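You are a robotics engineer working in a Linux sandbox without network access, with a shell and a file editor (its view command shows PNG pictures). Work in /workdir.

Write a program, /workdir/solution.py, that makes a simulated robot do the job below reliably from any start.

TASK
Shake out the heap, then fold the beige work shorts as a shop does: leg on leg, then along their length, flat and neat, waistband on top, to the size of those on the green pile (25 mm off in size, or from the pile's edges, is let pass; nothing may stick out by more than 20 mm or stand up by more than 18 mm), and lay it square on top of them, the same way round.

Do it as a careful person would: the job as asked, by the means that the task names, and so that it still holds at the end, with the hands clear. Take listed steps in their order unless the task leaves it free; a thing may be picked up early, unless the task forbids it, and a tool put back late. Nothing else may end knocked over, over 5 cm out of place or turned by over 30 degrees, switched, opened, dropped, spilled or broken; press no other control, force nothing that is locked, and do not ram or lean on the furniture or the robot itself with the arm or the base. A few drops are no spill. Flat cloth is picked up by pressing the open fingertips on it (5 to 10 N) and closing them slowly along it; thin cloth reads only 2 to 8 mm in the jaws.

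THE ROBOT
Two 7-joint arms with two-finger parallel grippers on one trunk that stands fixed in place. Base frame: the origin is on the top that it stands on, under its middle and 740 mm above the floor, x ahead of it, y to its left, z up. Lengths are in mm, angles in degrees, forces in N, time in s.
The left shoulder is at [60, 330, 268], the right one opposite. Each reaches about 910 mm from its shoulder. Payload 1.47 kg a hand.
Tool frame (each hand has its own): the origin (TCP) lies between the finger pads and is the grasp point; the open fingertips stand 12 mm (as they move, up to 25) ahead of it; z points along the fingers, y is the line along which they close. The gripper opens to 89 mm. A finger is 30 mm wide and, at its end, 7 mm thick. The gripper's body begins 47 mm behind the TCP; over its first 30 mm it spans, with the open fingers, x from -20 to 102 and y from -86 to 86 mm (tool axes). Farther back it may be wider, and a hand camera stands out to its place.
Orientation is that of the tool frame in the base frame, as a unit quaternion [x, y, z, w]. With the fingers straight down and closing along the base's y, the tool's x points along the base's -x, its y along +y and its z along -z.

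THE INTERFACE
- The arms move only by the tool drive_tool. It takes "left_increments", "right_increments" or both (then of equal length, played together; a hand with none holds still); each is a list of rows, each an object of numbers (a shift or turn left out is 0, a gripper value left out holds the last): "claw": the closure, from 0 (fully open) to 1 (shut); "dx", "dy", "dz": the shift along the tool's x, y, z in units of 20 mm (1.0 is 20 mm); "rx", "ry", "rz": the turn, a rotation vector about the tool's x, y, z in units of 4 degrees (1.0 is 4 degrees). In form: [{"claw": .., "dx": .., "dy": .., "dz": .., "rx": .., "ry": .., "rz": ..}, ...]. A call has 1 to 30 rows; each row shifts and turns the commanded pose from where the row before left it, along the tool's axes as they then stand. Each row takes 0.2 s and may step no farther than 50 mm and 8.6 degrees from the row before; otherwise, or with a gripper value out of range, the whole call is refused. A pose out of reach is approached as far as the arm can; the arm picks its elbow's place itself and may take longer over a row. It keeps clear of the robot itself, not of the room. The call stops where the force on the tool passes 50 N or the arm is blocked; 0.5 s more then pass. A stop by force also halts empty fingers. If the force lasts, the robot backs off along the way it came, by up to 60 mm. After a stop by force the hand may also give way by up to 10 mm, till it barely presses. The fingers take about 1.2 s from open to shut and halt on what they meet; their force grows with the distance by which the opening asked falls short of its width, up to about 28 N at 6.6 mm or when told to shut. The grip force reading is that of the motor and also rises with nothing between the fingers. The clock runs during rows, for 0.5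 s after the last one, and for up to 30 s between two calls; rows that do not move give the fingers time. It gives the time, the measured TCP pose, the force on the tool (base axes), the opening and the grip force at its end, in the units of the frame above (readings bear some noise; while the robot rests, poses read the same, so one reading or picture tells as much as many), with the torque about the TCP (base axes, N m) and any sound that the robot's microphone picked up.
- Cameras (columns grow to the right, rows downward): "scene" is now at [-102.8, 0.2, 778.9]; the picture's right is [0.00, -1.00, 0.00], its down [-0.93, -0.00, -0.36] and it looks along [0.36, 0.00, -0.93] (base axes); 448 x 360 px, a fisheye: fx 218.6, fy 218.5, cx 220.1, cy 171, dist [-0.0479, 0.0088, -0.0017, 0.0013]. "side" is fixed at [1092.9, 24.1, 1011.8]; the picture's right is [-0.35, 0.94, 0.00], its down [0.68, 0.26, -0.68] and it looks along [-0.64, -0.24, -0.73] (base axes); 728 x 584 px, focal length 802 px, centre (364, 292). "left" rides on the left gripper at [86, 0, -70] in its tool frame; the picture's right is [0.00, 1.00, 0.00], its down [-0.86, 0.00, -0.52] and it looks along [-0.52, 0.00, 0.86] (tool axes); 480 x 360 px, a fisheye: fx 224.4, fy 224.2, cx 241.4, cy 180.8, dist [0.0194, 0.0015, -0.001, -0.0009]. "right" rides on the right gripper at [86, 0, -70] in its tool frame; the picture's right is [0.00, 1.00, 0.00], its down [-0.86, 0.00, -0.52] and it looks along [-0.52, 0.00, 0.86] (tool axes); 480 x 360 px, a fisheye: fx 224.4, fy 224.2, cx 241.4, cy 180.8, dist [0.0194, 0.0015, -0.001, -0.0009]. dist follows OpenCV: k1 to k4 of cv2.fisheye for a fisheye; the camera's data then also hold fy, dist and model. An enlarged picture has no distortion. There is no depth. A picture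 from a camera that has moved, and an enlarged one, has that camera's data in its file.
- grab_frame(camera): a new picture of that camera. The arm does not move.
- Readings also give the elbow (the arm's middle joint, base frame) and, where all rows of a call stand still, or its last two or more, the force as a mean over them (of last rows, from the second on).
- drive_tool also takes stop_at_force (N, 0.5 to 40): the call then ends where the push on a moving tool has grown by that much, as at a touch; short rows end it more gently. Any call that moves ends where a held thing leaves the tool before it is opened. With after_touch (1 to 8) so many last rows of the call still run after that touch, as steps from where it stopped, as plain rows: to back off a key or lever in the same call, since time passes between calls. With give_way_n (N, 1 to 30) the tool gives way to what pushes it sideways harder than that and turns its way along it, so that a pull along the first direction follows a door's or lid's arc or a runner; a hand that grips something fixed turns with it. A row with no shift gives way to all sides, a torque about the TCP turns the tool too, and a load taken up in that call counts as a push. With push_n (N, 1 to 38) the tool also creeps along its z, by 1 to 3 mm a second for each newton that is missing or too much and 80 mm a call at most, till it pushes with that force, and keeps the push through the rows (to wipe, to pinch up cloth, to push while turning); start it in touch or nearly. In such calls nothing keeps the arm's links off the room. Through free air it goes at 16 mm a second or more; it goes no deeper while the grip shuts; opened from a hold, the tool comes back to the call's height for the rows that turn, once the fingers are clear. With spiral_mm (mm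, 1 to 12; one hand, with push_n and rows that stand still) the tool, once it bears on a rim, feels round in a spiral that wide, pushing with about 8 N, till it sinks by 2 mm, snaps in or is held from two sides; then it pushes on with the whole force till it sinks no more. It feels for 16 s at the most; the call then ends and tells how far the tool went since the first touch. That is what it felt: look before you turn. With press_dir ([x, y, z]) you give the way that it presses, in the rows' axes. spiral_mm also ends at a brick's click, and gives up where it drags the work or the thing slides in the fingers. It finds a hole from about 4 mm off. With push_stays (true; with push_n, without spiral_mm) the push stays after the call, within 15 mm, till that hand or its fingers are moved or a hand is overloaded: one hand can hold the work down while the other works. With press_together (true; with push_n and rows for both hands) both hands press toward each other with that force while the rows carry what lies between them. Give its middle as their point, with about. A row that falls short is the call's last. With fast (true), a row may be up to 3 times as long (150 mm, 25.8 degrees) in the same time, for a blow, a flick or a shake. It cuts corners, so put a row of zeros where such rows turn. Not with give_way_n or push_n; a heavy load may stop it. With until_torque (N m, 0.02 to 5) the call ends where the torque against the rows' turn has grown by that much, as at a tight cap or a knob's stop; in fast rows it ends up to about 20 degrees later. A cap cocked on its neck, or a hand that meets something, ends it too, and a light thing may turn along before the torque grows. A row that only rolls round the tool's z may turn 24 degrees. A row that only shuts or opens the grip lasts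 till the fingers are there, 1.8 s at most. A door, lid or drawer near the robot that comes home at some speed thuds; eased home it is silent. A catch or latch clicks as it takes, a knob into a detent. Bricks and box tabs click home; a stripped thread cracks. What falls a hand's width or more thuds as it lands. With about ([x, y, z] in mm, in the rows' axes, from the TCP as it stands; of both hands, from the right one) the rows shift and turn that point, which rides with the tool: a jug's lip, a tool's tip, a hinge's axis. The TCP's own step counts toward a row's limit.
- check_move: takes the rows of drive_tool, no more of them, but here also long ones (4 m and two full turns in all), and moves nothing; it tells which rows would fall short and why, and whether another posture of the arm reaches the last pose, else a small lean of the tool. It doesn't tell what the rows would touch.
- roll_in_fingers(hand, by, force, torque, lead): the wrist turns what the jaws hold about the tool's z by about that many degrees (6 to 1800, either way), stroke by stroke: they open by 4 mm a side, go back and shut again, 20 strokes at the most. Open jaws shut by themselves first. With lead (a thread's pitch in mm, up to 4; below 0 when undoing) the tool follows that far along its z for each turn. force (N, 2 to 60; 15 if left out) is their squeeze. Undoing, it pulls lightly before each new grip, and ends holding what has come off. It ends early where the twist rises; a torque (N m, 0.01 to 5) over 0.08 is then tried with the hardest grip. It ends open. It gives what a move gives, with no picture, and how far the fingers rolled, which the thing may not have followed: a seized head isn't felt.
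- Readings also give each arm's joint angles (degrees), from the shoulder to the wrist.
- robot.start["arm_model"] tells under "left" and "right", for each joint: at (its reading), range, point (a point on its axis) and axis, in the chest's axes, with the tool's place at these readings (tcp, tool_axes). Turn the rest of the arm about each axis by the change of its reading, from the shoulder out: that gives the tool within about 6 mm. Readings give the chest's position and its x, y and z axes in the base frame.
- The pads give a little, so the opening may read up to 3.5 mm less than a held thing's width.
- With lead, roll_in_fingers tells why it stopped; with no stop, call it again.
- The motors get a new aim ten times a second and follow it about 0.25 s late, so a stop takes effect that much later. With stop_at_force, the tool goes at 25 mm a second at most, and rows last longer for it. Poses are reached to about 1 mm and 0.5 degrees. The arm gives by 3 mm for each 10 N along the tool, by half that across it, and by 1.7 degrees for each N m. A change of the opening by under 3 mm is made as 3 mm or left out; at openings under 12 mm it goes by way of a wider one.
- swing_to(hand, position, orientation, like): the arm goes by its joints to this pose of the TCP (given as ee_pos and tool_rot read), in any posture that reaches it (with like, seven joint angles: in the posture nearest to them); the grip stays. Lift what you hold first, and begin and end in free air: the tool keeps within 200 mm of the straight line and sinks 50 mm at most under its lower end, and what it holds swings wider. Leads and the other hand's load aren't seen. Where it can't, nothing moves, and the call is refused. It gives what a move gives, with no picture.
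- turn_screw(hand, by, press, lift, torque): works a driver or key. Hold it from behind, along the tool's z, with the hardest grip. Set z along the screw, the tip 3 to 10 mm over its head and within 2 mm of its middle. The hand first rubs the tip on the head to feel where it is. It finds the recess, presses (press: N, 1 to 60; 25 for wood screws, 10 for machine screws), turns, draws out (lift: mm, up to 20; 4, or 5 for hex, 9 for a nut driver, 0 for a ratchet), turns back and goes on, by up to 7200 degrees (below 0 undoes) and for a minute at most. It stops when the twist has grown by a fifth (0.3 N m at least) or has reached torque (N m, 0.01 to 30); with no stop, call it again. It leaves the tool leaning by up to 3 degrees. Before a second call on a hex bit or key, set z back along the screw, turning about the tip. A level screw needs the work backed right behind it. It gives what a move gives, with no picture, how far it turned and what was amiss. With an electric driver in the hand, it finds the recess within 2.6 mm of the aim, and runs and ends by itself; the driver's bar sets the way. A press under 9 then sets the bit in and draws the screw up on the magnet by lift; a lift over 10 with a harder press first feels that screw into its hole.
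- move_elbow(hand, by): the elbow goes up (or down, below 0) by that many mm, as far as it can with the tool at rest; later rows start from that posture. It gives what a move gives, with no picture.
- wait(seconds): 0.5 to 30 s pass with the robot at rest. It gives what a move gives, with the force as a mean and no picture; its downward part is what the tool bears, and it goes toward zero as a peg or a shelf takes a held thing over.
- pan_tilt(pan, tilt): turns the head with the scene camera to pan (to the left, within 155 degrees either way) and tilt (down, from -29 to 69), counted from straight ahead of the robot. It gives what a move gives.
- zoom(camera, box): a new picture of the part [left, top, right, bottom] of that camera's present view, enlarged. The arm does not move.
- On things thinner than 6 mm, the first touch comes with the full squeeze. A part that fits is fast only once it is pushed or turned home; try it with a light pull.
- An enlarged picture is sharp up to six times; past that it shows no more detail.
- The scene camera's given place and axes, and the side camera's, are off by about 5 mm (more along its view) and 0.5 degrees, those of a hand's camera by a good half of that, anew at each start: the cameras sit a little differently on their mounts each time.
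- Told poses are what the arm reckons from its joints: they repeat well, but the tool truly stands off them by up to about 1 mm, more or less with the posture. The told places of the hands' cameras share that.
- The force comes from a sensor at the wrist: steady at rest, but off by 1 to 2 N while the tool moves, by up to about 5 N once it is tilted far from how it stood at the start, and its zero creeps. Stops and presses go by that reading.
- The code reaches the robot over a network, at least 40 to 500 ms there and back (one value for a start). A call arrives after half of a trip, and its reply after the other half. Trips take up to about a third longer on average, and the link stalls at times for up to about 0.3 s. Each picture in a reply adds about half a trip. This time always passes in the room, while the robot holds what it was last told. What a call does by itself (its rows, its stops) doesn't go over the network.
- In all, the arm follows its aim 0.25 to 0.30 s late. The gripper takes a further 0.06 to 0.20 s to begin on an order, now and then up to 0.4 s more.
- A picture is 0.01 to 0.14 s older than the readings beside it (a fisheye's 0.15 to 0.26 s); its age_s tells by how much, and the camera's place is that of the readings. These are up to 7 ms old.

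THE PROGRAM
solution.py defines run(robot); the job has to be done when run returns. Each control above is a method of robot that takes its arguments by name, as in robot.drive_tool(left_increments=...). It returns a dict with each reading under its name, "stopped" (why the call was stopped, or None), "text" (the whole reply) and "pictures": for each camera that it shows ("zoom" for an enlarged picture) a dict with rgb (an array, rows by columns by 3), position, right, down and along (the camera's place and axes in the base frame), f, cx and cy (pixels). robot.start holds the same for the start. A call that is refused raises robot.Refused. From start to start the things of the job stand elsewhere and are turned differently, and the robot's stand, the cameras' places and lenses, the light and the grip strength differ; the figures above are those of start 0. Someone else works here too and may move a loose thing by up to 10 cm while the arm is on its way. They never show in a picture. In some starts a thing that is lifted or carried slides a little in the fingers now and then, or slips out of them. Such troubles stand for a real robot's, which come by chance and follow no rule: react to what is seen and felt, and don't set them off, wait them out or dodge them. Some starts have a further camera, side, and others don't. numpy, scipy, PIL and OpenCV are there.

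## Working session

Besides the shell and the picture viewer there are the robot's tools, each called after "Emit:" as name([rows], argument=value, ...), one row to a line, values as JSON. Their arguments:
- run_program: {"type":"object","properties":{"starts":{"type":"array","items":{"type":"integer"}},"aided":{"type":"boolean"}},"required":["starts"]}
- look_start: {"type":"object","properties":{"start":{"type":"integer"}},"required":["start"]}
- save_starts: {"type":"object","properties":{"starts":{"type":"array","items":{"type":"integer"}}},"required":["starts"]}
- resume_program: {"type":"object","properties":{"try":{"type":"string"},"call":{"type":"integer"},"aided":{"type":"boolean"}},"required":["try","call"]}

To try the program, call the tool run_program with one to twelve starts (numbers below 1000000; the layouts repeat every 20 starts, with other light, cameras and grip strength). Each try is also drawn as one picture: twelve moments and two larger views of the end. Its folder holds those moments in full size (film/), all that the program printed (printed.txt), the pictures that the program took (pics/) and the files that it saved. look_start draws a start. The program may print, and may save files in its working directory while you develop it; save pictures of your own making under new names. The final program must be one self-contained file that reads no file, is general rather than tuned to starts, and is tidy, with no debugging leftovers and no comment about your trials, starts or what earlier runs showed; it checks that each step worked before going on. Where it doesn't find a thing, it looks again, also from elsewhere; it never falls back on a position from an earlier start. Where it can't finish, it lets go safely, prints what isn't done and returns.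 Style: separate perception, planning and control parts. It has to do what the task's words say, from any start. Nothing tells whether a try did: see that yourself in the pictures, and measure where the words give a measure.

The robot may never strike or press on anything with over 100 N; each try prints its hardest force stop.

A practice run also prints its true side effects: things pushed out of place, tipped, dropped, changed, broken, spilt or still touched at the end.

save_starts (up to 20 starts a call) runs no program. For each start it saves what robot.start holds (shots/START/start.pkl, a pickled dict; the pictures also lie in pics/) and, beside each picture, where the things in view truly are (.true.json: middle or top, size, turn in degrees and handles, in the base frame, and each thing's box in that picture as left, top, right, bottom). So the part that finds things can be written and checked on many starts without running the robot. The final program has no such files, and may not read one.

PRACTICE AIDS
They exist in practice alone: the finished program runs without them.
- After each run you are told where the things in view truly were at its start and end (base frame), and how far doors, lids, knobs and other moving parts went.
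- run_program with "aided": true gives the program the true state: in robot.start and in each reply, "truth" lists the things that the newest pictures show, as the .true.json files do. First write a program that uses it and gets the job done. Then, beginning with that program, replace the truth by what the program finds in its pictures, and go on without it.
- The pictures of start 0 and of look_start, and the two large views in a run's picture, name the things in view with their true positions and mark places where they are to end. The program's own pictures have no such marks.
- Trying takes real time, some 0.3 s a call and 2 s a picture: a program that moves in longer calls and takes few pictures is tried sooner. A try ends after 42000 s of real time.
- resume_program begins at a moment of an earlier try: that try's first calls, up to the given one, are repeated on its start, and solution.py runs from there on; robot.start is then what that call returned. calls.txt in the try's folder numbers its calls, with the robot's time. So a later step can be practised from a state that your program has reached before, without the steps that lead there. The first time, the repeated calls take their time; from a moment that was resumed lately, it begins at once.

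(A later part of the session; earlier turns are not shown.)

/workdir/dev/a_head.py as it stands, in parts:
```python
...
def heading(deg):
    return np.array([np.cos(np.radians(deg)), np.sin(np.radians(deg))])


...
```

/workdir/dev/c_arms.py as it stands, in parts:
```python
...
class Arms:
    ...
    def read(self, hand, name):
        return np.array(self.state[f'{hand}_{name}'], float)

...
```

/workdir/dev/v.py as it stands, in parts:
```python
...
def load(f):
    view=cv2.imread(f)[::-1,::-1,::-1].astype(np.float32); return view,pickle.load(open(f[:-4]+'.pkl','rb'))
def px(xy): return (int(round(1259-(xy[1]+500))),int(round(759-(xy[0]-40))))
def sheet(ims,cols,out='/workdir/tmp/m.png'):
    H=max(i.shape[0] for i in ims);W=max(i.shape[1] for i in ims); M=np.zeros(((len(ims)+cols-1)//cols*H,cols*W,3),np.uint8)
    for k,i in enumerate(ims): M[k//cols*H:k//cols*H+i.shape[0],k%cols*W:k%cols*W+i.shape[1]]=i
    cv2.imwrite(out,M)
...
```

```bash
cd /workdir; for s in 0 2 5 12 15 19 8 11; do echo "=== $s"; grep -B6 -m1 'lost the shorts' runs/017_start$s/log.txt | cut -c1-200; done; for s in 1 4 7; do echo "=== $s"; tail -14 runs/017_start$s/log.txt | cut -c1-220; done
```

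```text
=== 0
t=104.9 r=1249 drive L[289, 208, 46, -154, -3, 2] F[ 0.2 -0.5 -0.1] w1.2 g28 m86 R[508, 40, 28, 108, 0, 0] F[-1.1 -0.5  6.9] w4.0 g7 m99 
t=105.7 r=1261 drive L[289, 208, 46, -154, -3, 2] F[ 0.1 -0.4 -0.1] w1.2 g28 m86 R[507, 39, 31, 108, 0, 0] F[0.2 0.4 0.6] w3.6 g6 m98 
t=107.0 r=1276 drive L[289, 208, 46, -154, -3, 2] F[ 0.1 -0.4 -0.1] w1.2 g28 m86 R[507, 39, 32, 108, 0, 0] F[0.5 0.  0.6] w7.2 g0 m98 
t=108.5 r=1293 drive L[289, 208, 46, -154, -3, 2] F[ 0.2 -0.6 -0.2] w1.2 g28 m86 R[507, 39, 32, 108, 0, 0] F[-0.1  0.2  0.8] w3.2 g23 m98 
t=109.9 r=1310 drive L[289, 208, 200, -154, 0, 0] F[ 0.  -0.5 -0.6] w1.2 g28 m170 R[506, 39, 199, 108, 0, 0] F[ 0.2 -1.  -1.7] w2.9 g24 m105 
t=112.2 r=1338 drive L[321, 188, 284, -102, 1, -1] F[-0.1  0.  -0.1] w0.0 g19 m138 R[486, -6, 284, 108, 1, 1] F[ 0.4 -0.9 -1.4] w2.9 g23 m105 stopped in row 8 (left hand): the held thing left the tool
SETBACK the left hand has lost the shorts
=== 2
t=70.4 r=719 drive L[289, 210, 46, -157, -4, 2] F[-0.2 -0.6  0.3] w1.9 g28 m86 R[498, -49, 180, 102, 0, 0] F[0.1 0.1 0.2] w70.0 g0 m105 
confirm right [479.6  34.7] [-6.3 -6.2]
t=73.1 r=762 drive L[289, 210, 46, -157, -4, 2] F[-0.1 -0.5  0.4] w1.9 g28 m86 R[463, 25, 91, 102, 0, 0] F[0.6 0.  0. ] w31.9 g0 m78 
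t=74.3 r=781 drive L[289, 210, 46, -157, -4, 2] F[-0.2 -0.5  0.5] w1.9 g28 m86 R[462, 26, 39, 102, 0, 0] F[0.4 0.1 0.3] w31.9 g0 m71 
t=77.4 r=833 drive L[289, 210, 46, -157, -4, 2] F[ 0.1 -0.7  0.4] w1.9 g28 m86 R[462, 27, 29, 102, 0, 0] F[-2.6 -0.2  6.7] w0.0 g23 m71 
t=78.5 r=855 drive L[289, 210, 45, -157, -4, 2] F[-0.1 -0.5  0.5] w1.9 g28 m86 R[462, 26, 34, 102, 0, 0] F[0.1 0.3 0.2] w0.0 g23 m71 
SETBACK the right hand has lost the shorts
=== 5
t=61.2 r=627 drive L[288, 206, 44, -154, -3, 1] F[ 0.2 -0.6  0.3] w1.7 g28 m85 R[508, 38, 89, 123, 0, 0] F[0.1 0.1 0. ] w31.9 g0 m105 
t=62.2 r=640 drive L[288, 206, 44, -154, -3, 1] F[ 0.1 -0.6  0.6] w1.7 g28 m85 R[508, 37, 40, 123, 0, 0] F[ 0.1 -0.2 -0.1] w31.9 g0 m103 
t=64.6 r=679 drive L[288, 206, 44, -154, -3, 1] F[ 0.3 -0.3  0.4] w1.7 g28 m85 R[509, 38, 29, 123, 0, 0] F[-2.4 -0.1  7.4] w2.9 g28 m103 
t=65.4 r=693 drive L[288, 206, 44, -154, -3, 1] F[ 0.1 -0.4  0.5] w1.7 g28 m85 R[508, 38, 34, 123, 0, 0] F[-0.3  0.   0.3] w2.9 g28 m103 
t=66.8 r=715 drive L[290, 206, 200, -154, 0, 0] F[ 0.4 -0.4  0.3] w1.7 g28 m168 R[508, 37, 200, 123, 0, 0] F[-0.2  0.  -0.7] w2.9 g28 m105 
t=69.2 r=745 drive L[328, 181, 306, -88, 2, -1] F[-0.1  0.2  0.4] w0.0 g23 m114 R[482, -18, 306, 119, 1, 1] F[ 0.   0.  -1.1] w2.9 g28 m105 stopped in row 9 (left hand): the held thing left the tool; 
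SETBACK the left hand has lost the shorts
=== 12
t=65.1 r=635 drive L[289, 209, 45, -157, -3, 2] F[ 0.3 -0.6  0. ] w2.0 g28 m86 R[486, -61, 180, 92, 0, 0] F[-0.4  0.2 -0.3] w70.0 g0 m105 
confirm right [483.9  24.7] [-0.5  1. ]
t=67.4 r=669 drive L[289, 209, 45, -157, -3, 2] F[ 0.2 -0.6 -0.1] w2.0 g28 m85 R[473, 24, 90, 92, 0, 0] F[-0.5  0.1 -0.4] w32.1 g0 m91 
t=68.8 r=688 drive L[289, 209, 45, -157, -3, 2] F[ 0.  -0.7 -0.1] w2.0 g27 m86 R[472, 26, 40, 92, 0, 0] F[-0.4  0.  -0.6] w32.1 g0 m88 
t=71.3 r=729 drive L[289, 209, 45, -157, -3, 2] F[ 0.2 -0.6 -0.1] w2.0 g28 m86 R[473, 27, 28, 92, 0, 0] F[-2.5 -0.1  7.5] w0.0 g22 m88 
t=72.3 r=745 drive L[289, 209, 45, -157, -4, 1] F[ 0.4 -0.4  0.1] w2.0 g28 m86 R[472, 26, 32, 92, 0, 0] F[-0.3  0.2 -0.2] w0.0 g23 m88 
SETBACK the right hand has lost the shorts
=== 15
t=116.8 r=1196 drive L[292, 208, 45, -157, -3, 2] F[0.4 0.  0.1] w1.6 g28 m86 R[480, 13, 90, 81, 0, 0] F[ 0.2 -0.7  0.3] w32.0 g0 m94 
t=118.1 r=1209 drive L[292, 208, 45, -157, -3, 2] F[ 0.4 -0.1  0. ] w1.6 g28 m86 R[480, 13, 40, 81, 0, 0] F[-0.3  0.1  0.5] w32.0 g0 m89 
t=121.0 r=1247 drive L[292, 208, 45, -157, -3, 2] F[ 0.8 -0.5  0.1] w1.6 g28 m86 R[481, 14, 30, 81, 0, 0] F[-0.9  0.5  6.8] w6.1 g21 m90 
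t=122.2 r=1264 drive L[292, 208, 45, -157, -3, 2] F[ 0.8 -0.4  0.1] w1.6 g28 m86 R[480, 14, 33, 81, 0, 0] F[-0.5  0.8  0.8] w5.1 g19 m89 
t=123.9 r=1287 drive L[292, 208, 200, -157, 0, 0] F[ 0.7 -0.1 -0.5] w1.6 g28 m174 R[478, 13, 200, 81, 0, 0] F[-0.7  0.2 -0.7] w5.1 g18 m105 
t=127.3 r=1327 drive L[339, 176, 332, -74, 2, -1] F[ 0.5 -0.1 -1.3] w1.6 g28 m105 R[458, -46, 332, 92, 2, 1] F[-0.4 -0.5  0.2] w0.0 g0 m105 stopped in row 12 (right hand): the held thing left the tool
SETBACK the right hand has lost the shorts
=== 19
t=117.7 r=1236 drive L[289, 197, 43, -157, -2, 1] F[ 0.  -0.2 -0.5] w1.6 g28 m85 R[514, -78, 180, 92, 0, 0] F[-0.2  0.  -0.2] w69.9 g0 m105 
confirm right [510.6   7.9] [-6.2  0.9]
t=120.8 r=1275 drive L[289, 197, 43, -157, -2, 1] F[ 0.  -0.1 -0.4] w1.6 g28 m85 R[493, 9, 90, 92, 0, 0] F[ 0.2  0.1 -0.1] w32.0 g0 m88 
t=122.2 r=1292 drive L[289, 197, 43, -157, -2, 1] F[ 0.1 -0.3 -0.4] w1.6 g28 m85 R[493, 8, 40, 92, 0, 0] F[-0.1 -0.1  0.1] w32.0 g0 m86 
t=125.2 r=1334 drive L[289, 197, 43, -157, -2, 1] F[ 0.3 -0.4 -0.5] w1.6 g28 m85 R[494, 9, 28, 93, 0, 0] F[-1.7  0.4  6. ] w0.0 g22 m86 
t=126.4 r=1352 drive L[289, 197, 43, -157, -2, 1] F[ 0.2 -0.3 -0.5] w1.6 g28 m85 R[493, 8, 33, 93, 0, 0] F[-0.4  0.2  0.2] w0.0 g23 m86 
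SETBACK the right hand has lost the shorts
=== 8
confirm right [ 222.2 -193.9] [ -1.4 -15. ]
confirm left [228.6 121. ] [  2.8 -10.5]
t=139.4 r=1198 drive L[241, 106, 90, -113, 0, 0] F[0.2 0.2 0.2] w32.0 g0 m124 R[230, -203, 90, 124, -9, -7] F[0.1 0.  0.2] w32.4 g0 m78 
t=140.7 r=1204 drive L[241, 106, 39, -113, 0, 0] F[0.1 0.3 0.2] w31.5 g0 m112 R[231, -203, 40, 124, -11, -8] F[-0.4 -0.3  0.9] w32.4 g0 m86 
t=143.8 r=1245 drive L[244, 104, 33, -113, 0, 0] F[ 2.1 -0.1  6.3] w5.3 g27 m104 R[228, -204, 27, 124, -11, -8] F[ 0.7 -1.1  6.9] w0.0 g20 m77 
t=144.8 r=1258 drive L[242, 106, 38, -113, 0, 0] F[1.6 0.4 0.1] w4.8 g28 m112 R[227, -205, 33, 124, -11, -8] F[0.  0.2 0.4] w0.0 g20 m77 
SETBACK the right hand has lost the shorts
=== 11
t=190.6 r=1732 drive L[420, 144, 559, -110, 5, -3] F[-0.1 -0.8 -0.9] w2.3 g23 m187 R[420, -221, 561, 110, 2, 0] F[ 0.1  1.6 -0.5] w1.3 g23 m54 
t=192.9 r=1746 drive L[420, 144, 560, -110, 5, -3] F[-0.2 -0.6 -0.9] w2.3 g23 m187 R[420, -220, 560, 110, 2, 1] F[-0.2  1.4 -0.4] w1.7 g23 m54 
t=194.2 r=1756 swing L[420, 144, 560, -110, 5, -3] F[-0.1 -0.9 -0.9] w2.3 g23 m187 R[420, -220, 560, 110, 2, 1] F[-0.2  1.5 -0.5] w1.7 g23 m54 
t=196.6 r=1769 swing L[420, 144, 560, -110, 5, -3] F[-0.1 -0.8 -1. ] w2.3 g23 m187 R[421, -220, 560, 110, 2, 1] F[-0.1  1.1 -0.5] w1.7 g22 m98 
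   own [[472, 176, 67], [465, -256, 48], [420, -216, 536], [428, 154, 528]] neck [466.0, -31.0, 491.0] open 0.12 top 542.0
t=201.7 r=1800 drive L[677, 144, 180, -110, 7, -2] F[-0.3  0.9 -2.6] w2.3 g23 m231 R[677, -223, 178, 110, 6, 1] F[-0.5  0.5  0.8] w0.0 g18 m105 stopped in row 19 (right hand): the held thing left the 
SETBACK the right hand has lost the shorts
=== 1
t=152.2 r=1437 swing L[153, -103, 180, -66, 0, 0] F[0.  0.1 0.7] w29.5 g0 m42 R[458, -296, 180, -8, 0, 0] F[0.1 0.  0.5] w79.7 g0 m89 
t=154.2 r=1438 drive L[154, -104, 180, -66, 0, 0] F[-0.1  0.   0.5] w69.6 g0 m42 R[458, -296, 180, -8, 0, 0] F[0.1 0.1 0.4] w69.6 g0 m89 
confirm right [ 543.3 -308.9] [-0.3 -0.3]
confirm left [ 189.1 -181.7] [ 1.  -1.9]
t=159.5 r=1445 drive L[200, -180, 90, -66, 0, 0] F[-0.3 -0.3  0.5] w31.7 g0 m41 R[544, -299, 90, -8, 0, 0] F[0.1 0.2 0.6] w31.7 g0 m87 
t=160.9 r=1447 drive L[200, -179, 39, -66, 0, 0] F[-0.2  0.3 -0.1] w31.7 g0 m40 R[545, -298, 40, -8, 0, 0] F[0.2 0.  0.2] w31.7 g0 m86 
t=163.9 r=1469 drive L[200, -180, 28, -66, 0, 0] F[0.3 2.5 7.5] w2.4 g26 m38 R[546, -299, 28, -8, 0, 0] F[-1.2 -1.   6.9] w2.4 g26 m87 
t=165.1 r=1483 drive L[199, -178, 32, -66, 0, 0] F[0.6 0.  0.4] w2.4 g26 m39 R[544, -298, 32, -8, 0, 0] F[0.  0.1 0.4] w2.4 g26 m86 
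t=172.6 r=1556 drive L[208, 144, 37, 63, -6, 7] F[ 1.3 -0.4  2.2] w2.4 g25 m94 R[560, 246, 38, 5, 13, 14] F[-1.2  0.7  2.5] w2.4 g26 m105 
t=174.5 r=1575 drive L[208, 144, 36, 63, -6, 7] F[-1.1  0.2  0.6] w30.0 g0 m94 R[561, 246, 37, 5, 13, 14] F[-0.3  1.1  1.1] w30.5 g0 m105 
t=176.5 r=1592 drive L[206, 144, 44, 63, -6, 7] F[-0.3  0.2  0.2] w30.5 g0 m94 R[561, 245, 72, 5, 13, 15] F[-0.2  1.   0.7] w30.5 g0 m105 
SETBACK the left arm fell short
t=178.5 r=1609 drive L[206, 144, 44, 63, -6, 7] F[-0.2  0.1  0.1] w30.5 g0 m94 R[561, 246, 73, 5, 13, 15] F[-0.3  1.   0.8] w30.5 g0 m105 
t=180.1 r=1620 drive L[207, 144, 111, 63, -6, 7] F[-0.3  0.2  0.1] w30.5 g0 m126 R[561, 245, 146, 5, 14, 16] F[-0.7  1.   1.4] w30.5 g0 m105 
=== 4
F1 0
t=148.8 r=1261 swing L[331, 469, 400, 0, 0, 0] F[ 0.3 -0.3  0.6] w29.6 g0 m265 R[532, -310, 180, 0, 0, 0] F[-0.2 -0.2  0.1] w79.6 g0 m73 
t=153.4 r=1264 swing L[140, -138, 180, -48, 0, 0] F[ 0.5 -0.5  0.5] w29.6 g0 m82 R[533, -310, 180, 0, 0, 0] F[ 0.  -0.2  0. ] w79.6 g0 m74 
t=155.3 r=1265 drive L[139, -138, 180, -48, 0, 0] F[ 0.5 -0.6  0.3] w69.6 g0 m82 R[533, -310, 180, 0, 0, 0] F[ 0.1 -0.2  0.1] w69.6 g0 m74 
confirm right [ 618.7 -310. ] [0.1 4.1]
confirm left [ 197.1 -202. ] [0.5 1.1]
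t=160.3 r=1271 drive L[206, -194, 90, -48, 0, 0] F[ 0.  -0.3  0.6] w31.6 g0 m138 R[619, -295, 90, 0, 0, 0] F[ 0.2 -0.4  0. ] w31.6 g0 m89 
t=161.7 r=1275 drive L[206, -194, 40, -48, 0, 0] F[0.1 0.  0.4] w31.6 g0 m142 R[619, -295, 41, 0, 0, 0] F[ 0.2 -0.4  0.1] w31.6 g0 m89 
t=164.6 r=1307 drive L[207, -194, 29, -47, 0, 0] F[1.2 2.1 6.2] w3.2 g27 m143 R[620, -295, 28, 0, 0, 0] F[-2.1  0.2  8.1] w2.4 g28 m89 
t=165.9 r=1324 drive L[207, -193, 33, -48, 0, 0] F[1.5 0.5 1.1] w2.8 g28 m143 R[619, -295, 31, 0, 0, 0] F[-0.3 -0.2 -0.1] w2.4 g28 m89 
t=169.0 r=1359 drive L[205, -85, 127, -12, 0, 0] F[ 0.9 -0.5  0. ] w2.8 g27 m114 R[618, -113, 129, 0, 0, 0] F[ 0.  -0.4 -0.4] w2.4 g28 m105 
SETBACK the left arm fell short
t=170.8 r=1375 drive L[205, -85, 127, -13, 0, 0] F[ 0.3 -0.3  0.3] w30.0 g0 m115 R[618, -113, 129, 0, 0, 0] F[ 0.3 -0.3 -0.1] w30.4 g0 m105 
t=172.2 r=1376 drive L[206, -85, 131, -12, 0, 0] F[0.  0.  0.6] w30.0 g0 m114 R[618, -113, 159, 0, 0, 0] F[ 0.2 -0.2  0. ] w30.4 g0 m105 
=== 7
pair [236.  116.1] [ 239.2 -259.1] 375.2675089042686 [237.6 -73.5] 0.49667350769799157 11.808005
F1 1
t=132.1 r=1360 swing L[330, 469, 400, 0, 0, 0] F[-0.2  0.   0.1] w29.6 g0 m200 R[554, -359, 181, -1, 0, 0] F[-0.1 -0.3  0.4] w80.4 g0 m26 
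refused left [ 177.9 -198.9  180.   -44.5    0.     0. ]
t=134.9 r=1363 swing L[364, 27, 380, -22, 0, 0] F[-0.5 -0.2 -0.2] w29.6 g0 m171 R[554, -358, 180, -1, 0, 0] F[ 0.  -0.2  0.7] w80.4 g0 m26 
t=137.1 r=1365 drive L[225, -142, 230, -39, 0, 0] F[-0.3  0.1  0. ] w29.6 g0 m71 R[553, -359, 181, -1, 0, 0] F[ 0.1 -0.4  0.6] w80.4 g0 m26 
SETBACK the left arm fell short
t=139.6 r=1366 drive L[224, -142, 230, -39, 0, 0] F[-0.2  0.  -0.1] w29.6 g0 m70 R[553, -359, 180, -1, 0, 0] F[ 0.  -0.1  0.3] w30.4 g0 m26 
t=140.4 r=1367 drive L[224, -142, 230, -39, 0, 0] F[-0.2  0.1 -0.2] w29.6 g0 m70 R[553, -358, 220, -1, 0, 0] F[ 0.2 -0.4  0.4] w30.4 g0 m25 
t=143.4 r=1370 swing L[224, -142, 230, -39, 0, 0] F[-0.3  0.2  0. ] w29.6 g0 m70 R[250, -335, 850, 0, 70, 0] F[-0.5 -0.4  1.2] w30.4 g0 m49 
t=145.4 r=1371 swing L[370, 370, 480, 0, 15, 0] F[-0.4 -0.3 -0.6] w29.6 g0 m231 R[251, -334, 850, 0, 70, 0] F[-0.5 -0.3  1.3] w30.4 g0 m49 
t=147.1 r=1372 drive L[371, 370, 480, 0, 15, 0] F[-0.1  0.  -0.1] w80.0 g0 m231 R[251, -335, 850, 0, 70, 0] F[-0.1 -0.5  1.3] w30.4 g0 m49 
   own [[715, -350, -7], [711, 205, 0], [240, 109, 19], [242, -245, 7]] neck [265.0, -69.0, 2.0] open 0.92 top 19.0
{'name': 'beige work shorts', 'centre': [480.0, -72.0, 3.0], 'corners': [[715.0, -354.0, 8.0], [711.0, 205.0, 0.0], [240.0, 109.0, 19.0], [245.0, -258.0, 18.0]], 'top_z': 19.0, 'own_corners': [[715.0, -350.0, -7.0], [711
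```

```bash
cd /workdir; R=runs/017_start; python3 dev/v.py 4 .5 ${R}0/view04.png ${R}2/view03.png ${R}5/view03.png ${R}12/view03.png ${R}15/view04.png ${R}19/view04.png ${R}1/view03.png ${R}8/view03.png ${R}1/view04.png ${R}4/view04.png ${R}7/view05.png ${R}10/view05.png ${R}8/view04.png ${R}11/view05.png ${R}12/view06.png ${R}19/view07.png
```

```text
(no output)
```

View /workdir/tmp/m.png

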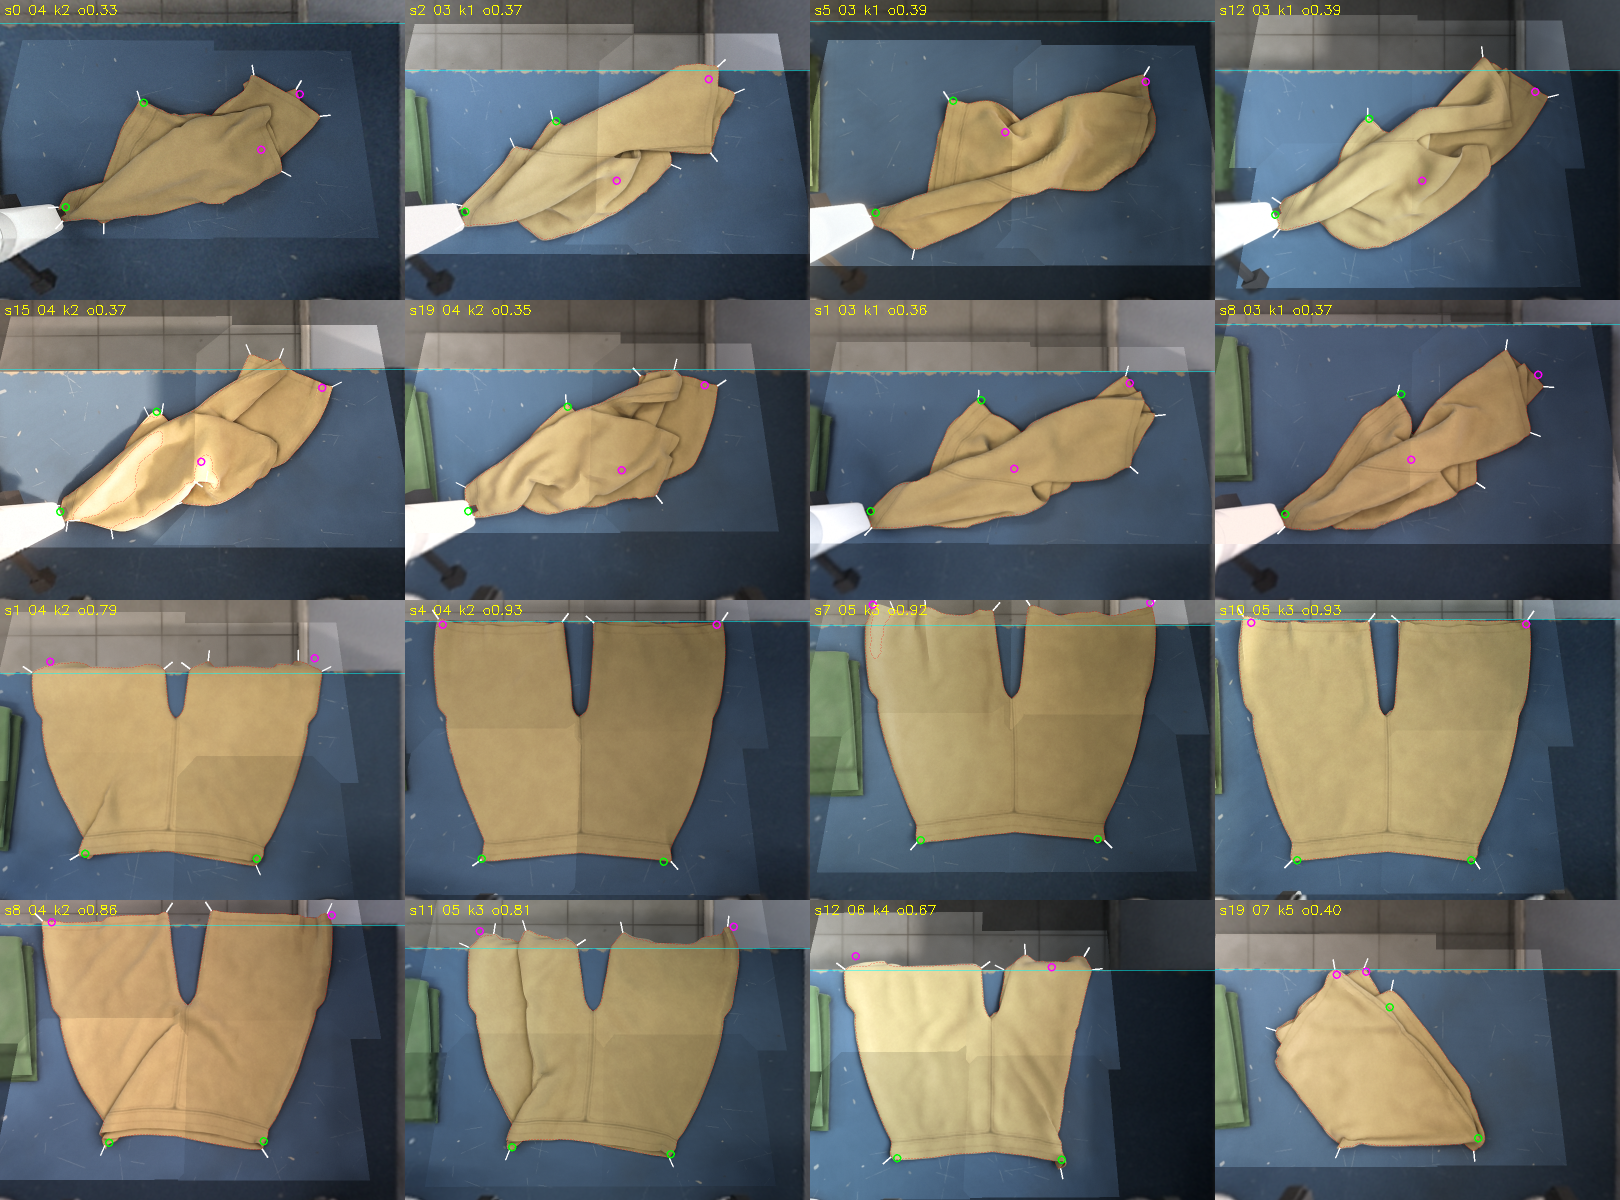

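```bash
cd /workdir; grep -h '^pile' runs/017_start*/log.txt | cut -c1-330 | head -12; cat > tmp/p11.py <<'E'
exec(open('/workdir/dev/v.py').read().split("if __name__")[0])
ims=[]
for s in (0,4,7):
    view,info=load('/workdir/runs/017_start%d/view02.png'%s); g=info['green']
    im=np.ascontiguousarray(view[::-1,::-1,::-1]).astype(np.uint8)
    c=np.array(g['centre'][:2]); print(g)
    a=g.get('yaw_deg',g.get('yaw',g.get('turn')))
    sz=g['size']; P=[c+i*sz[0]/2*heading(a)+j*sz[1]/2*heading(a+90) for i,j in ((1,1),(1,-1),(-1,-1),(-1,1))]
    cv2.polylines(im,[np.array([px(p) for p in P])],True,(0,0,255),1)
    x,y=px(c); ims.append(cv2.resize(im[y-190:y+190,x-200:x+200],None,fx=1.4,fy=1.4))
sheet(ims,3)
E
python3 tmp/p11.py
```

```text
pile [313.  339.8] 1.5 271.0734024180352 299.38194870827584 None
pile [226.3 308.5] -7.0 273.8513548213292 302.5265894348666 None
pile [336.4 314.3] 1.0 272.55821724601856 300.82704487801067 None
pile [279.6 266.6] -1.0 274.25549798181515 303.26839761537417 None
pile [262.7 289.7] -1.0 273.13317912404557 302.4572042471513 None
pile [255.8 324.3] 9.0 275.18197435565565 303.2515765970156 None
pile [270.4 260.2] 5.5 274.6693855052151 304.0575169568397 None
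pile [258.9 270.2] 3.0 273.48257472153864 302.74831748956734 None
pile [339.1 324.9] 6.0 277.41905665825277 306.14439610311223 None
pile [344.4 312.3] -1.0 272.4745269278035 301.73649728008803 None
pile [336.3 228.5] 1.0 274.1183523265169 303.6549049966929 None
pile [361.6 257.3] 2.0 271.74456048098875 301.0321622557334 NoneTraceback (most recent call last):
  File "/workdir/tmp/p11.py", line 6, in <module>
    c=np.array(g['centre'][:2]); print(g)
               ~^^^^^^^^^^
TypeError: 'NoneType' object is not subscriptable
```

View /workdir/runs/017_start1/film.png

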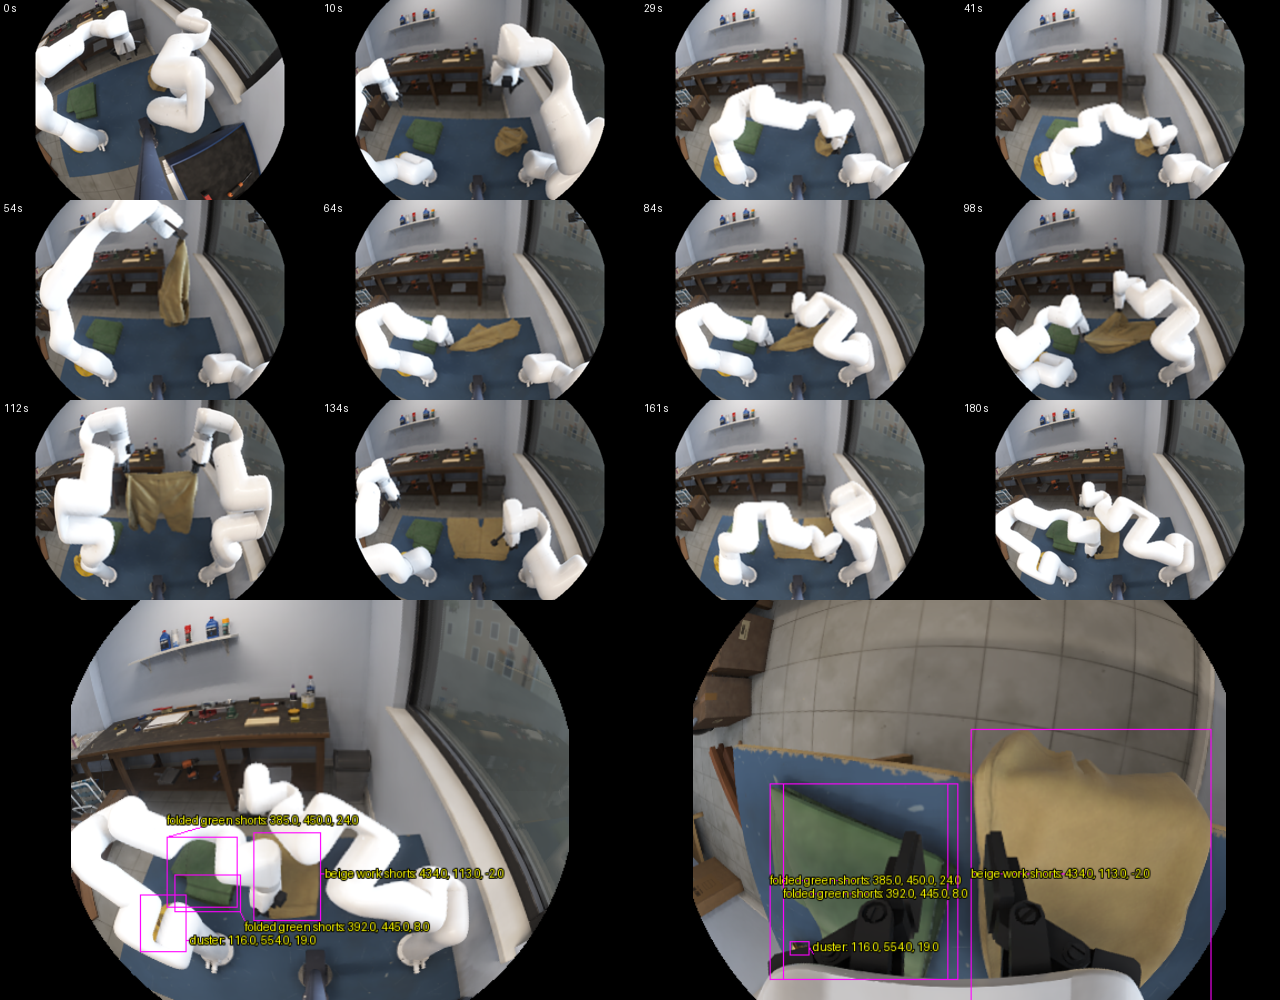

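```bash
cd /workdir; python3 - <<'E'
import pickle
print(pickle.load(open('runs/017_start0/view02.pkl','rb')))
print(pickle.load(open('runs/017_start0/view01.pkl','rb'))['green'])
import json,glob
for f in glob.glob('shots/0/pics/*.true.json')[:4]: print(f,open(f).read()[:1500])
E
cat > tmp/p11.py <<'E'
exec(open('/workdir/dev/v.py').read().split("if __name__")[0])
ims=[]
for s,c,a in ((0,(455,492),93),(5,(486,466),90),(2,(390,431),95)):
    view,info=load('/workdir/runs/017_start%d/view02.png'%s)
    im=np.ascontiguousarray(view[::-1,::-1,::-1]).astype(np.uint8); c=np.array(c,float)
    sz=(317,278); P=[c+i*sz[0]/2*heading(a)+j*sz[1]/2*heading(a+90) for i,j in ((1,1),(1,-1),(-1,-1),(-1,1))]
    cv2.polylines(im,[np.array([px(p) for p in P])],True,(0,0,255),1)
    x,y=px(c); ims.append(cv2.resize(im[y-190:y+190,x-200:x+200],None,fx=1.4,fy=1.4))
sheet(ims,3)
E
python3 tmp/p11.py
```

```text
{'t': None, 'green': None}
{'name': 'folded green shorts', 'centre': [455.0, 492.0, 24.0], 'size': [317.0, 278.0, 16.0], 'yaw': 93.0, 'tilt': 0, 'foot_top_z': [16.0, 32.0]}
shots/0/pics/000_side.true.json {"time_s": 0.0, "things": [{"name": "beige work shorts", "centre": [409.0, -185.0, 30.0], "corners": [[552.0, -167.0, 10.0], [423.0, -53.0, 10.0], [291.0, -114.0, 10.0], [368.0, -306.0, 1.0]], "top_z": 111.0, "own_corners": [[458.0, -198.0, 1.0], [464.0, -87.0, 1.0], [350.0, -54.0, 4.0], [312.0, -192.0, 3.0]], "lies_open": 0.19, "neck": [394.0, -102.0, 1.0], "box": [316, 337, 489, 484]}]}
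shots/0/pics/000_scene.true.json {"time_s": 0.0, "things": [{"name": "beige work shorts", "centre": [409.0, -185.0, 30.0], "corners": [[552.0, -167.0, 10.0], [423.0, -53.0, 10.0], [291.0, -114.0, 10.0], [368.0, -306.0, 1.0]], "top_z": 111.0, "own_corners": [[458.0, -198.0, 1.0], [464.0, -87.0, 1.0], [350.0, -54.0, 4.0], [312.0, -192.0, 3.0]], "lies_open": 0.19, "neck": [394.0, -102.0, 1.0], "box": [232, 99, 293, 152]}]}
shots/0/pics/000_right.true.json {"time_s": 0.0, "things": [{"name": "beige work shorts", "centre": [409.0, -185.0, 30.0], "corners": [[552.0, -167.0, 10.0], [423.0, -53.0, 10.0], [291.0, -114.0, 10.0], [368.0, -306.0, 1.0]], "top_z": 111.0, "own_corners": [[458.0, -198.0, 1.0], [464.0, -87.0, 1.0], [350.0, -54.0, 4.0], [312.0, -192.0, 3.0]], "lies_open": 0.19, "neck": [394.0, -102.0, 1.0], "box": [317, 31, 436, 163]}]}
shots/0/pics/000_left.true.json {"time_s": 0.0, "things": [{"name": "beige work shorts", "centre": [409.0, -185.0, 30.0], "corners": [[552.0, -167.0, 10.0], [423.0, -53.0, 10.0], [291.0, -114.0, 10.0], [368.0, -306.0, 1.0]], "top_z": 111.0, "own_corners": [[458.0, -198.0, 1.0], [464.0, -87.0, 1.0], [350.0, -54.0, 4.0], [312.0, -192.0, 3.0]], "lies_open": 0.19, "neck": [394.0, -102.0, 1.0], "box": [37, -23, 204, 141]}]}
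```

View /workdir/tmp/m.png

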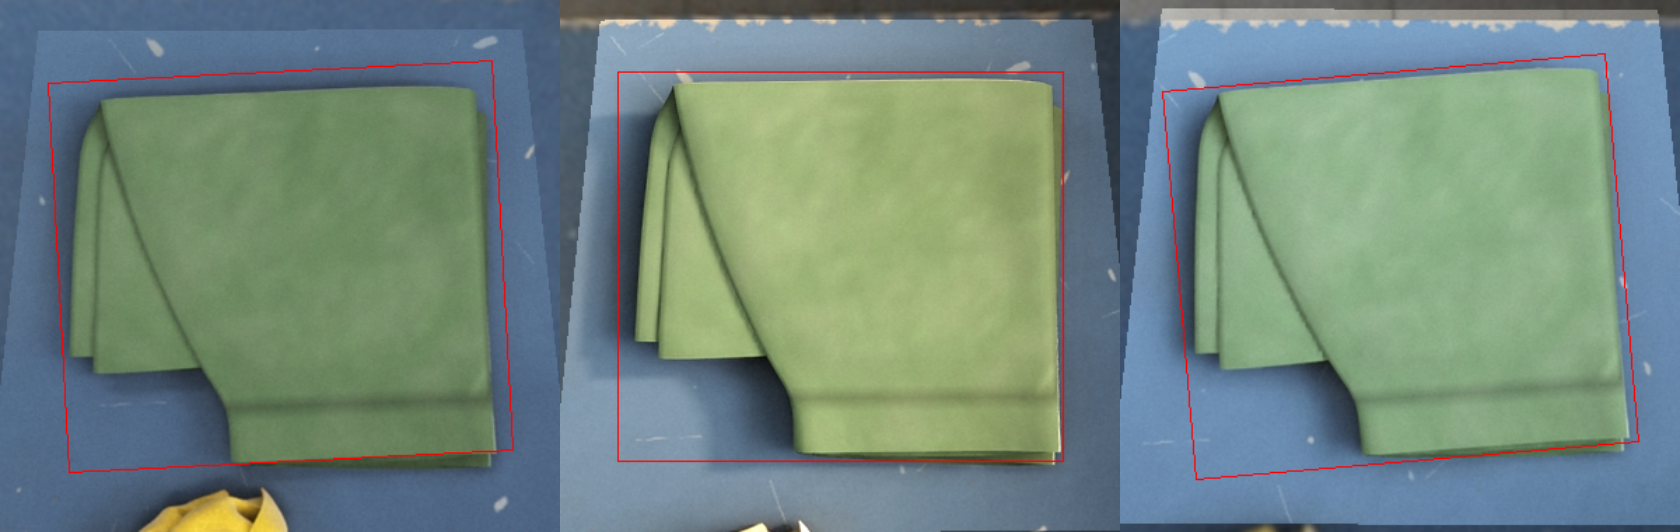

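```bash
cd /workdir; R=runs/017_start; python3 dev/v.py 4 .5 ${R}4/view03.png ${R}7/view04.png ${R}10/view04.png ${R}12/view05.png ${R}19/view06.png ${R}7/view03.png ${R}10/view03.png ${R}0/view03.png ${R}11/view03.png ${R}11/view04.png ${R}15/view03.png ${R}19/view03.png; for s in 0 5 4 7 10 1; do echo == $s; grep -E '^t=' ${R}$s/log.txt | awk '{print $1}' | tr '\n' ' ' | cut -c1-10; grep -oE 'w[0-9.]+ g[0-9]+' ${R}$s/log.txt | paste - - | awk '{printf "%s/%s ", $1,$3}' | cut -c1-700; echo; done
```

```text
== 0
t=4.5 t=7.
w88.8/w88.8 w88.8/w88.8 w88.8/w80.0 w88.8/w80.0 w80.0/w80.0 w80.0/w80.0 w80.0/w80.0 w69.9/w80.0 w32.0/w80.0 w32.0/w80.0 w2.9/w80.0 w2.9/w80.0 w5.6/w80.0 w2.3/w80.0 w2.0/w80.0 w2.0/w80.0 w2.0/w80.0 w2.0/w80.0 w2.0/w80.0 w2.0/w80.0 w1.6/w80.0 w1.6/w80.0 w1.6/w80.0 w1.6/w80.0 w2.0/w80.0 w2.0/w80.0 w2.0/w80.0 w2.0/w80.0 w2.0/w80.0 w2.0/w80.0 w1.2/w80.0 w1.2/w80.0 w1.2/w80.0 w1.2/w80.0 w1.2/w69.9 w1.2/w32.0 w1.2/w32.0 w1.2/w4.0 w1.2/w3.6 w1.2/w7.2 w1.2/w3.2 w1.2/w2.9 w0.0/w2.9 w30.0/w30.0 w30.0/w30.0 w30.0/w30.0 w30.0/w79.6 w30.0/w79.6 w30.0/w79.6 w69.9/w69.5 w32.0/w31.6 w32.0/w31.6 w2.9/w2.9 w2.9/w2.9 w2.9/w2.9 w2.9/w2.9 w2.9/w2.9 w2.9/w2.9 w29.6/w29.6 w29.6/w29.6 w29.6/w29.6 w29.6/w80.0 w29.6/w

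== 5
t=4.4 t=7.
w88.8/w88.8 w88.8/w88.8 w88.8/w79.9 w88.8/w79.9 w79.9/w79.9 w79.9/w79.9 w79.9/w79.9 w70.1/w79.9 w31.9/w79.9 w31.9/w79.9 w2.4/w79.9 w2.4/w79.9 w2.4/w79.9 w2.4/w79.9 w1.9/w79.9 w1.9/w79.9 w1.7/w79.9 w1.7/w79.9 w1.7/w79.9 w1.7/w79.9 w1.7/w79.9 w1.7/w79.9 w1.7/w70.1 w1.7/w31.9 w1.7/w31.9 w1.7/w2.9 w1.7/w2.9 w1.7/w2.9 w0.0/w2.9 w30.0/w29.5 w30.0/w29.5 w30.0/w29.5 w30.0/w79.9 w30.0/w79.9 w30.0/w79.9 w70.1/w79.9 w31.9/w79.9 w31.9/w79.9 w3.1/w79.9 w2.9/w79.9 w2.9/w79.9 w2.9/w79.9 w2.9/w79.9 w2.9/w79.9 w2.9/w79.9 w2.9/w79.9 w2.9/w79.9 w2.9/w79.9 w2.9/w79.9 w2.9/w79.9 w2.9/w79.9 w2.9/w79.9 w2.9/w79.9 w2.9/w79.9 w2.9/w79.9 w2.9/w79.9 w2.9/w79.9 w2.9/w79.9 w2.9/w79.9 w2.9/w79.9 w2.9/w79.9 w2.9/w79.9 w2.

== 4
t=5.3 t=8.
w88.8/w88.8 w88.8/w88.8 w88.8/w80.0 w88.8/w80.0 w80.0/w80.0 w80.0/w80.0 w80.0/w80.0 w80.0/w70.0 w80.0/w32.0 w80.0/w32.0 w80.0/w2.0 w80.0/w2.0 w80.0/w2.0 w80.0/w2.0 w80.0/w2.0 w80.0/w2.0 w80.0/w1.6 w80.0/w1.6 w80.0/w1.6 w80.0/w1.6 w80.0/w1.6 w80.0/w1.6 w70.0/w1.6 w32.0/w1.6 w32.0/w1.6 w1.6/w1.6 w1.6/w1.6 w1.6/w1.6 w1.6/w1.6 w1.6/w1.6 w1.6/w1.6 w1.6/w1.6 w1.6/w1.6 w1.6/w1.6 w1.6/w1.6 w1.6/w1.6 w1.6/w1.6 w1.6/w1.6 w1.6/w1.6 w29.6/w29.6 w29.6/w29.6 w29.6/w29.6 w29.6/w29.6 w29.6/w79.6 w29.6/w79.6 w29.6/w79.6 w69.6/w69.6 w31.6/w31.6 w31.6/w31.6 w3.2/w2.4 w2.8/w2.4 w2.8/w2.4 w30.0/w30.4 w30.0/w30.4 

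== 7
t=4.2 t=7.
w88.8/w88.8 w88.8/w88.8 w88.8/w80.0 w88.8/w80.0 w80.0/w80.0 w80.0/w80.0 w80.0/w80.0 w80.0/w70.0 w80.0/w32.0 w80.0/w32.0 w80.0/w2.0 w80.0/w2.0 w80.0/w2.0 w80.0/w2.0 w80.0/w1.6 w80.0/w1.6 w80.0/w1.6 w80.0/w1.6 w80.0/w1.6 w80.0/w1.6 w80.0/w1.6 w80.0/w1.6 w80.0/w1.6 w80.0/w1.6 w80.0/w1.6 w80.0/w1.6 w80.0/w1.6 w80.0/w1.6 w80.0/w1.6 w80.0/w1.6 w80.0/w1.6 w80.0/w1.6 w80.0/w1.6 w70.0/w1.6 w32.0/w1.6 w32.0/w1.6 w2.8/w1.6 w2.8/w1.6 w2.8/w1.6 w2.4/w1.6 w2.4/w1.6 w2.4/w1.6 w2.4/w1.6 w2.4/w1.6 w2.4/w1.6 w2.4/w1.6 w2.8/w1.6 w2.8/w1.6 w29.6/w29.6 w29.6/w29.6 w29.6/w29.6 w29.6/w29.6 w29.6/w80.0 w29.6/w80.4 w29.6/w80.4 w29.6/w80.4 w29.6/w30.4 w29.6/w30.4 w29.6/w30.4 w29.6/w30.4 w80.0/w30.4 

== 10
t=5.1 t=8.
w88.9/w88.9 w88.9/w88.9 w88.9/w80.0 w88.9/w80.0 w80.0/w80.0 w80.0/w80.0 w80.0/w80.0 w80.0/w69.8 w80.0/w32.0 w80.0/w32.0 w80.0/w2.7 w80.0/w2.7 w80.0/w2.7 w80.0/w2.7 w80.0/w2.3 w80.0/w2.3 w80.0/w2.3 w80.0/w2.0 w80.0/w2.0 w80.0/w2.0 w80.0/w2.0 w80.0/w2.0 w80.0/w2.0 w80.0/w2.0 w80.0/w2.0 w80.0/w2.0 w80.0/w2.0 w80.0/w2.0 w80.0/w2.0 w80.0/w2.0 w80.0/w2.0 w80.0/w2.0 w80.0/w2.0 w69.8/w2.0 w32.0/w2.0 w32.0/w2.0 w2.0/w2.0 w2.0/w2.0 w2.0/w2.0 w2.0/w2.0 w2.0/w2.0 w2.0/w2.0 w2.0/w2.0 w2.0/w2.0 w2.0/w2.0 w2.0/w2.0 w2.0/w2.0 w30.0/w30.0 w30.0/w30.0 w30.0/w30.0 w30.0/w30.0 w30.0/w80.0 w30.0/w80.0 w30.0/w80.0 w69.8/w69.8 w32.0/w32.0 w32.0/w32.0 w2.7/w2.3 w2.3/w2.3 w2.3/w2.3 w29.6/w29.6 w29.6/w29.6 

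== 1
t=5.2 t=8.
w88.8/w88.8 w88.8/w88.8 w88.8/w79.9 w88.8/w79.9 w79.9/w79.9 w79.9/w79.9 w79.9/w79.9 w70.1/w79.9 w31.9/w79.9 w31.9/w79.9 w2.4/w79.9 w2.4/w79.9 w2.4/w79.9 w2.4/w79.9 w1.9/w79.9 w1.9/w79.9 w1.9/w79.9 w1.9/w79.9 w1.9/w79.9 w1.9/w79.9 w1.9/w79.9 w1.9/w79.9 w1.9/w70.1 w1.9/w31.9 w1.9/w31.9 w1.9/w3.6 w1.9/w3.1 w1.9/w6.5 w1.9/w2.4 w1.9/w2.4 w1.9/w2.4 w1.9/w2.4 w1.9/w2.4 w1.9/w2.4 w1.9/w2.4 w1.9/w2.4 w1.9/w2.4 w1.7/w2.4 w1.7/w2.4 w29.5/w29.5 w29.5/w29.5 w29.5/w29.5 w29.5/w29.5 w29.5/w79.7 w29.5/w79.7 w29.5/w79.7 w69.6/w69.6 w31.7/w31.7 w31.7/w31.7 w2.4/w2.4 w2.4/w2.4 w2.4/w2.4 w30.0/w30.5 w30.5/w30.5 w30.5/w30.5 w30.5/w30.5 
```

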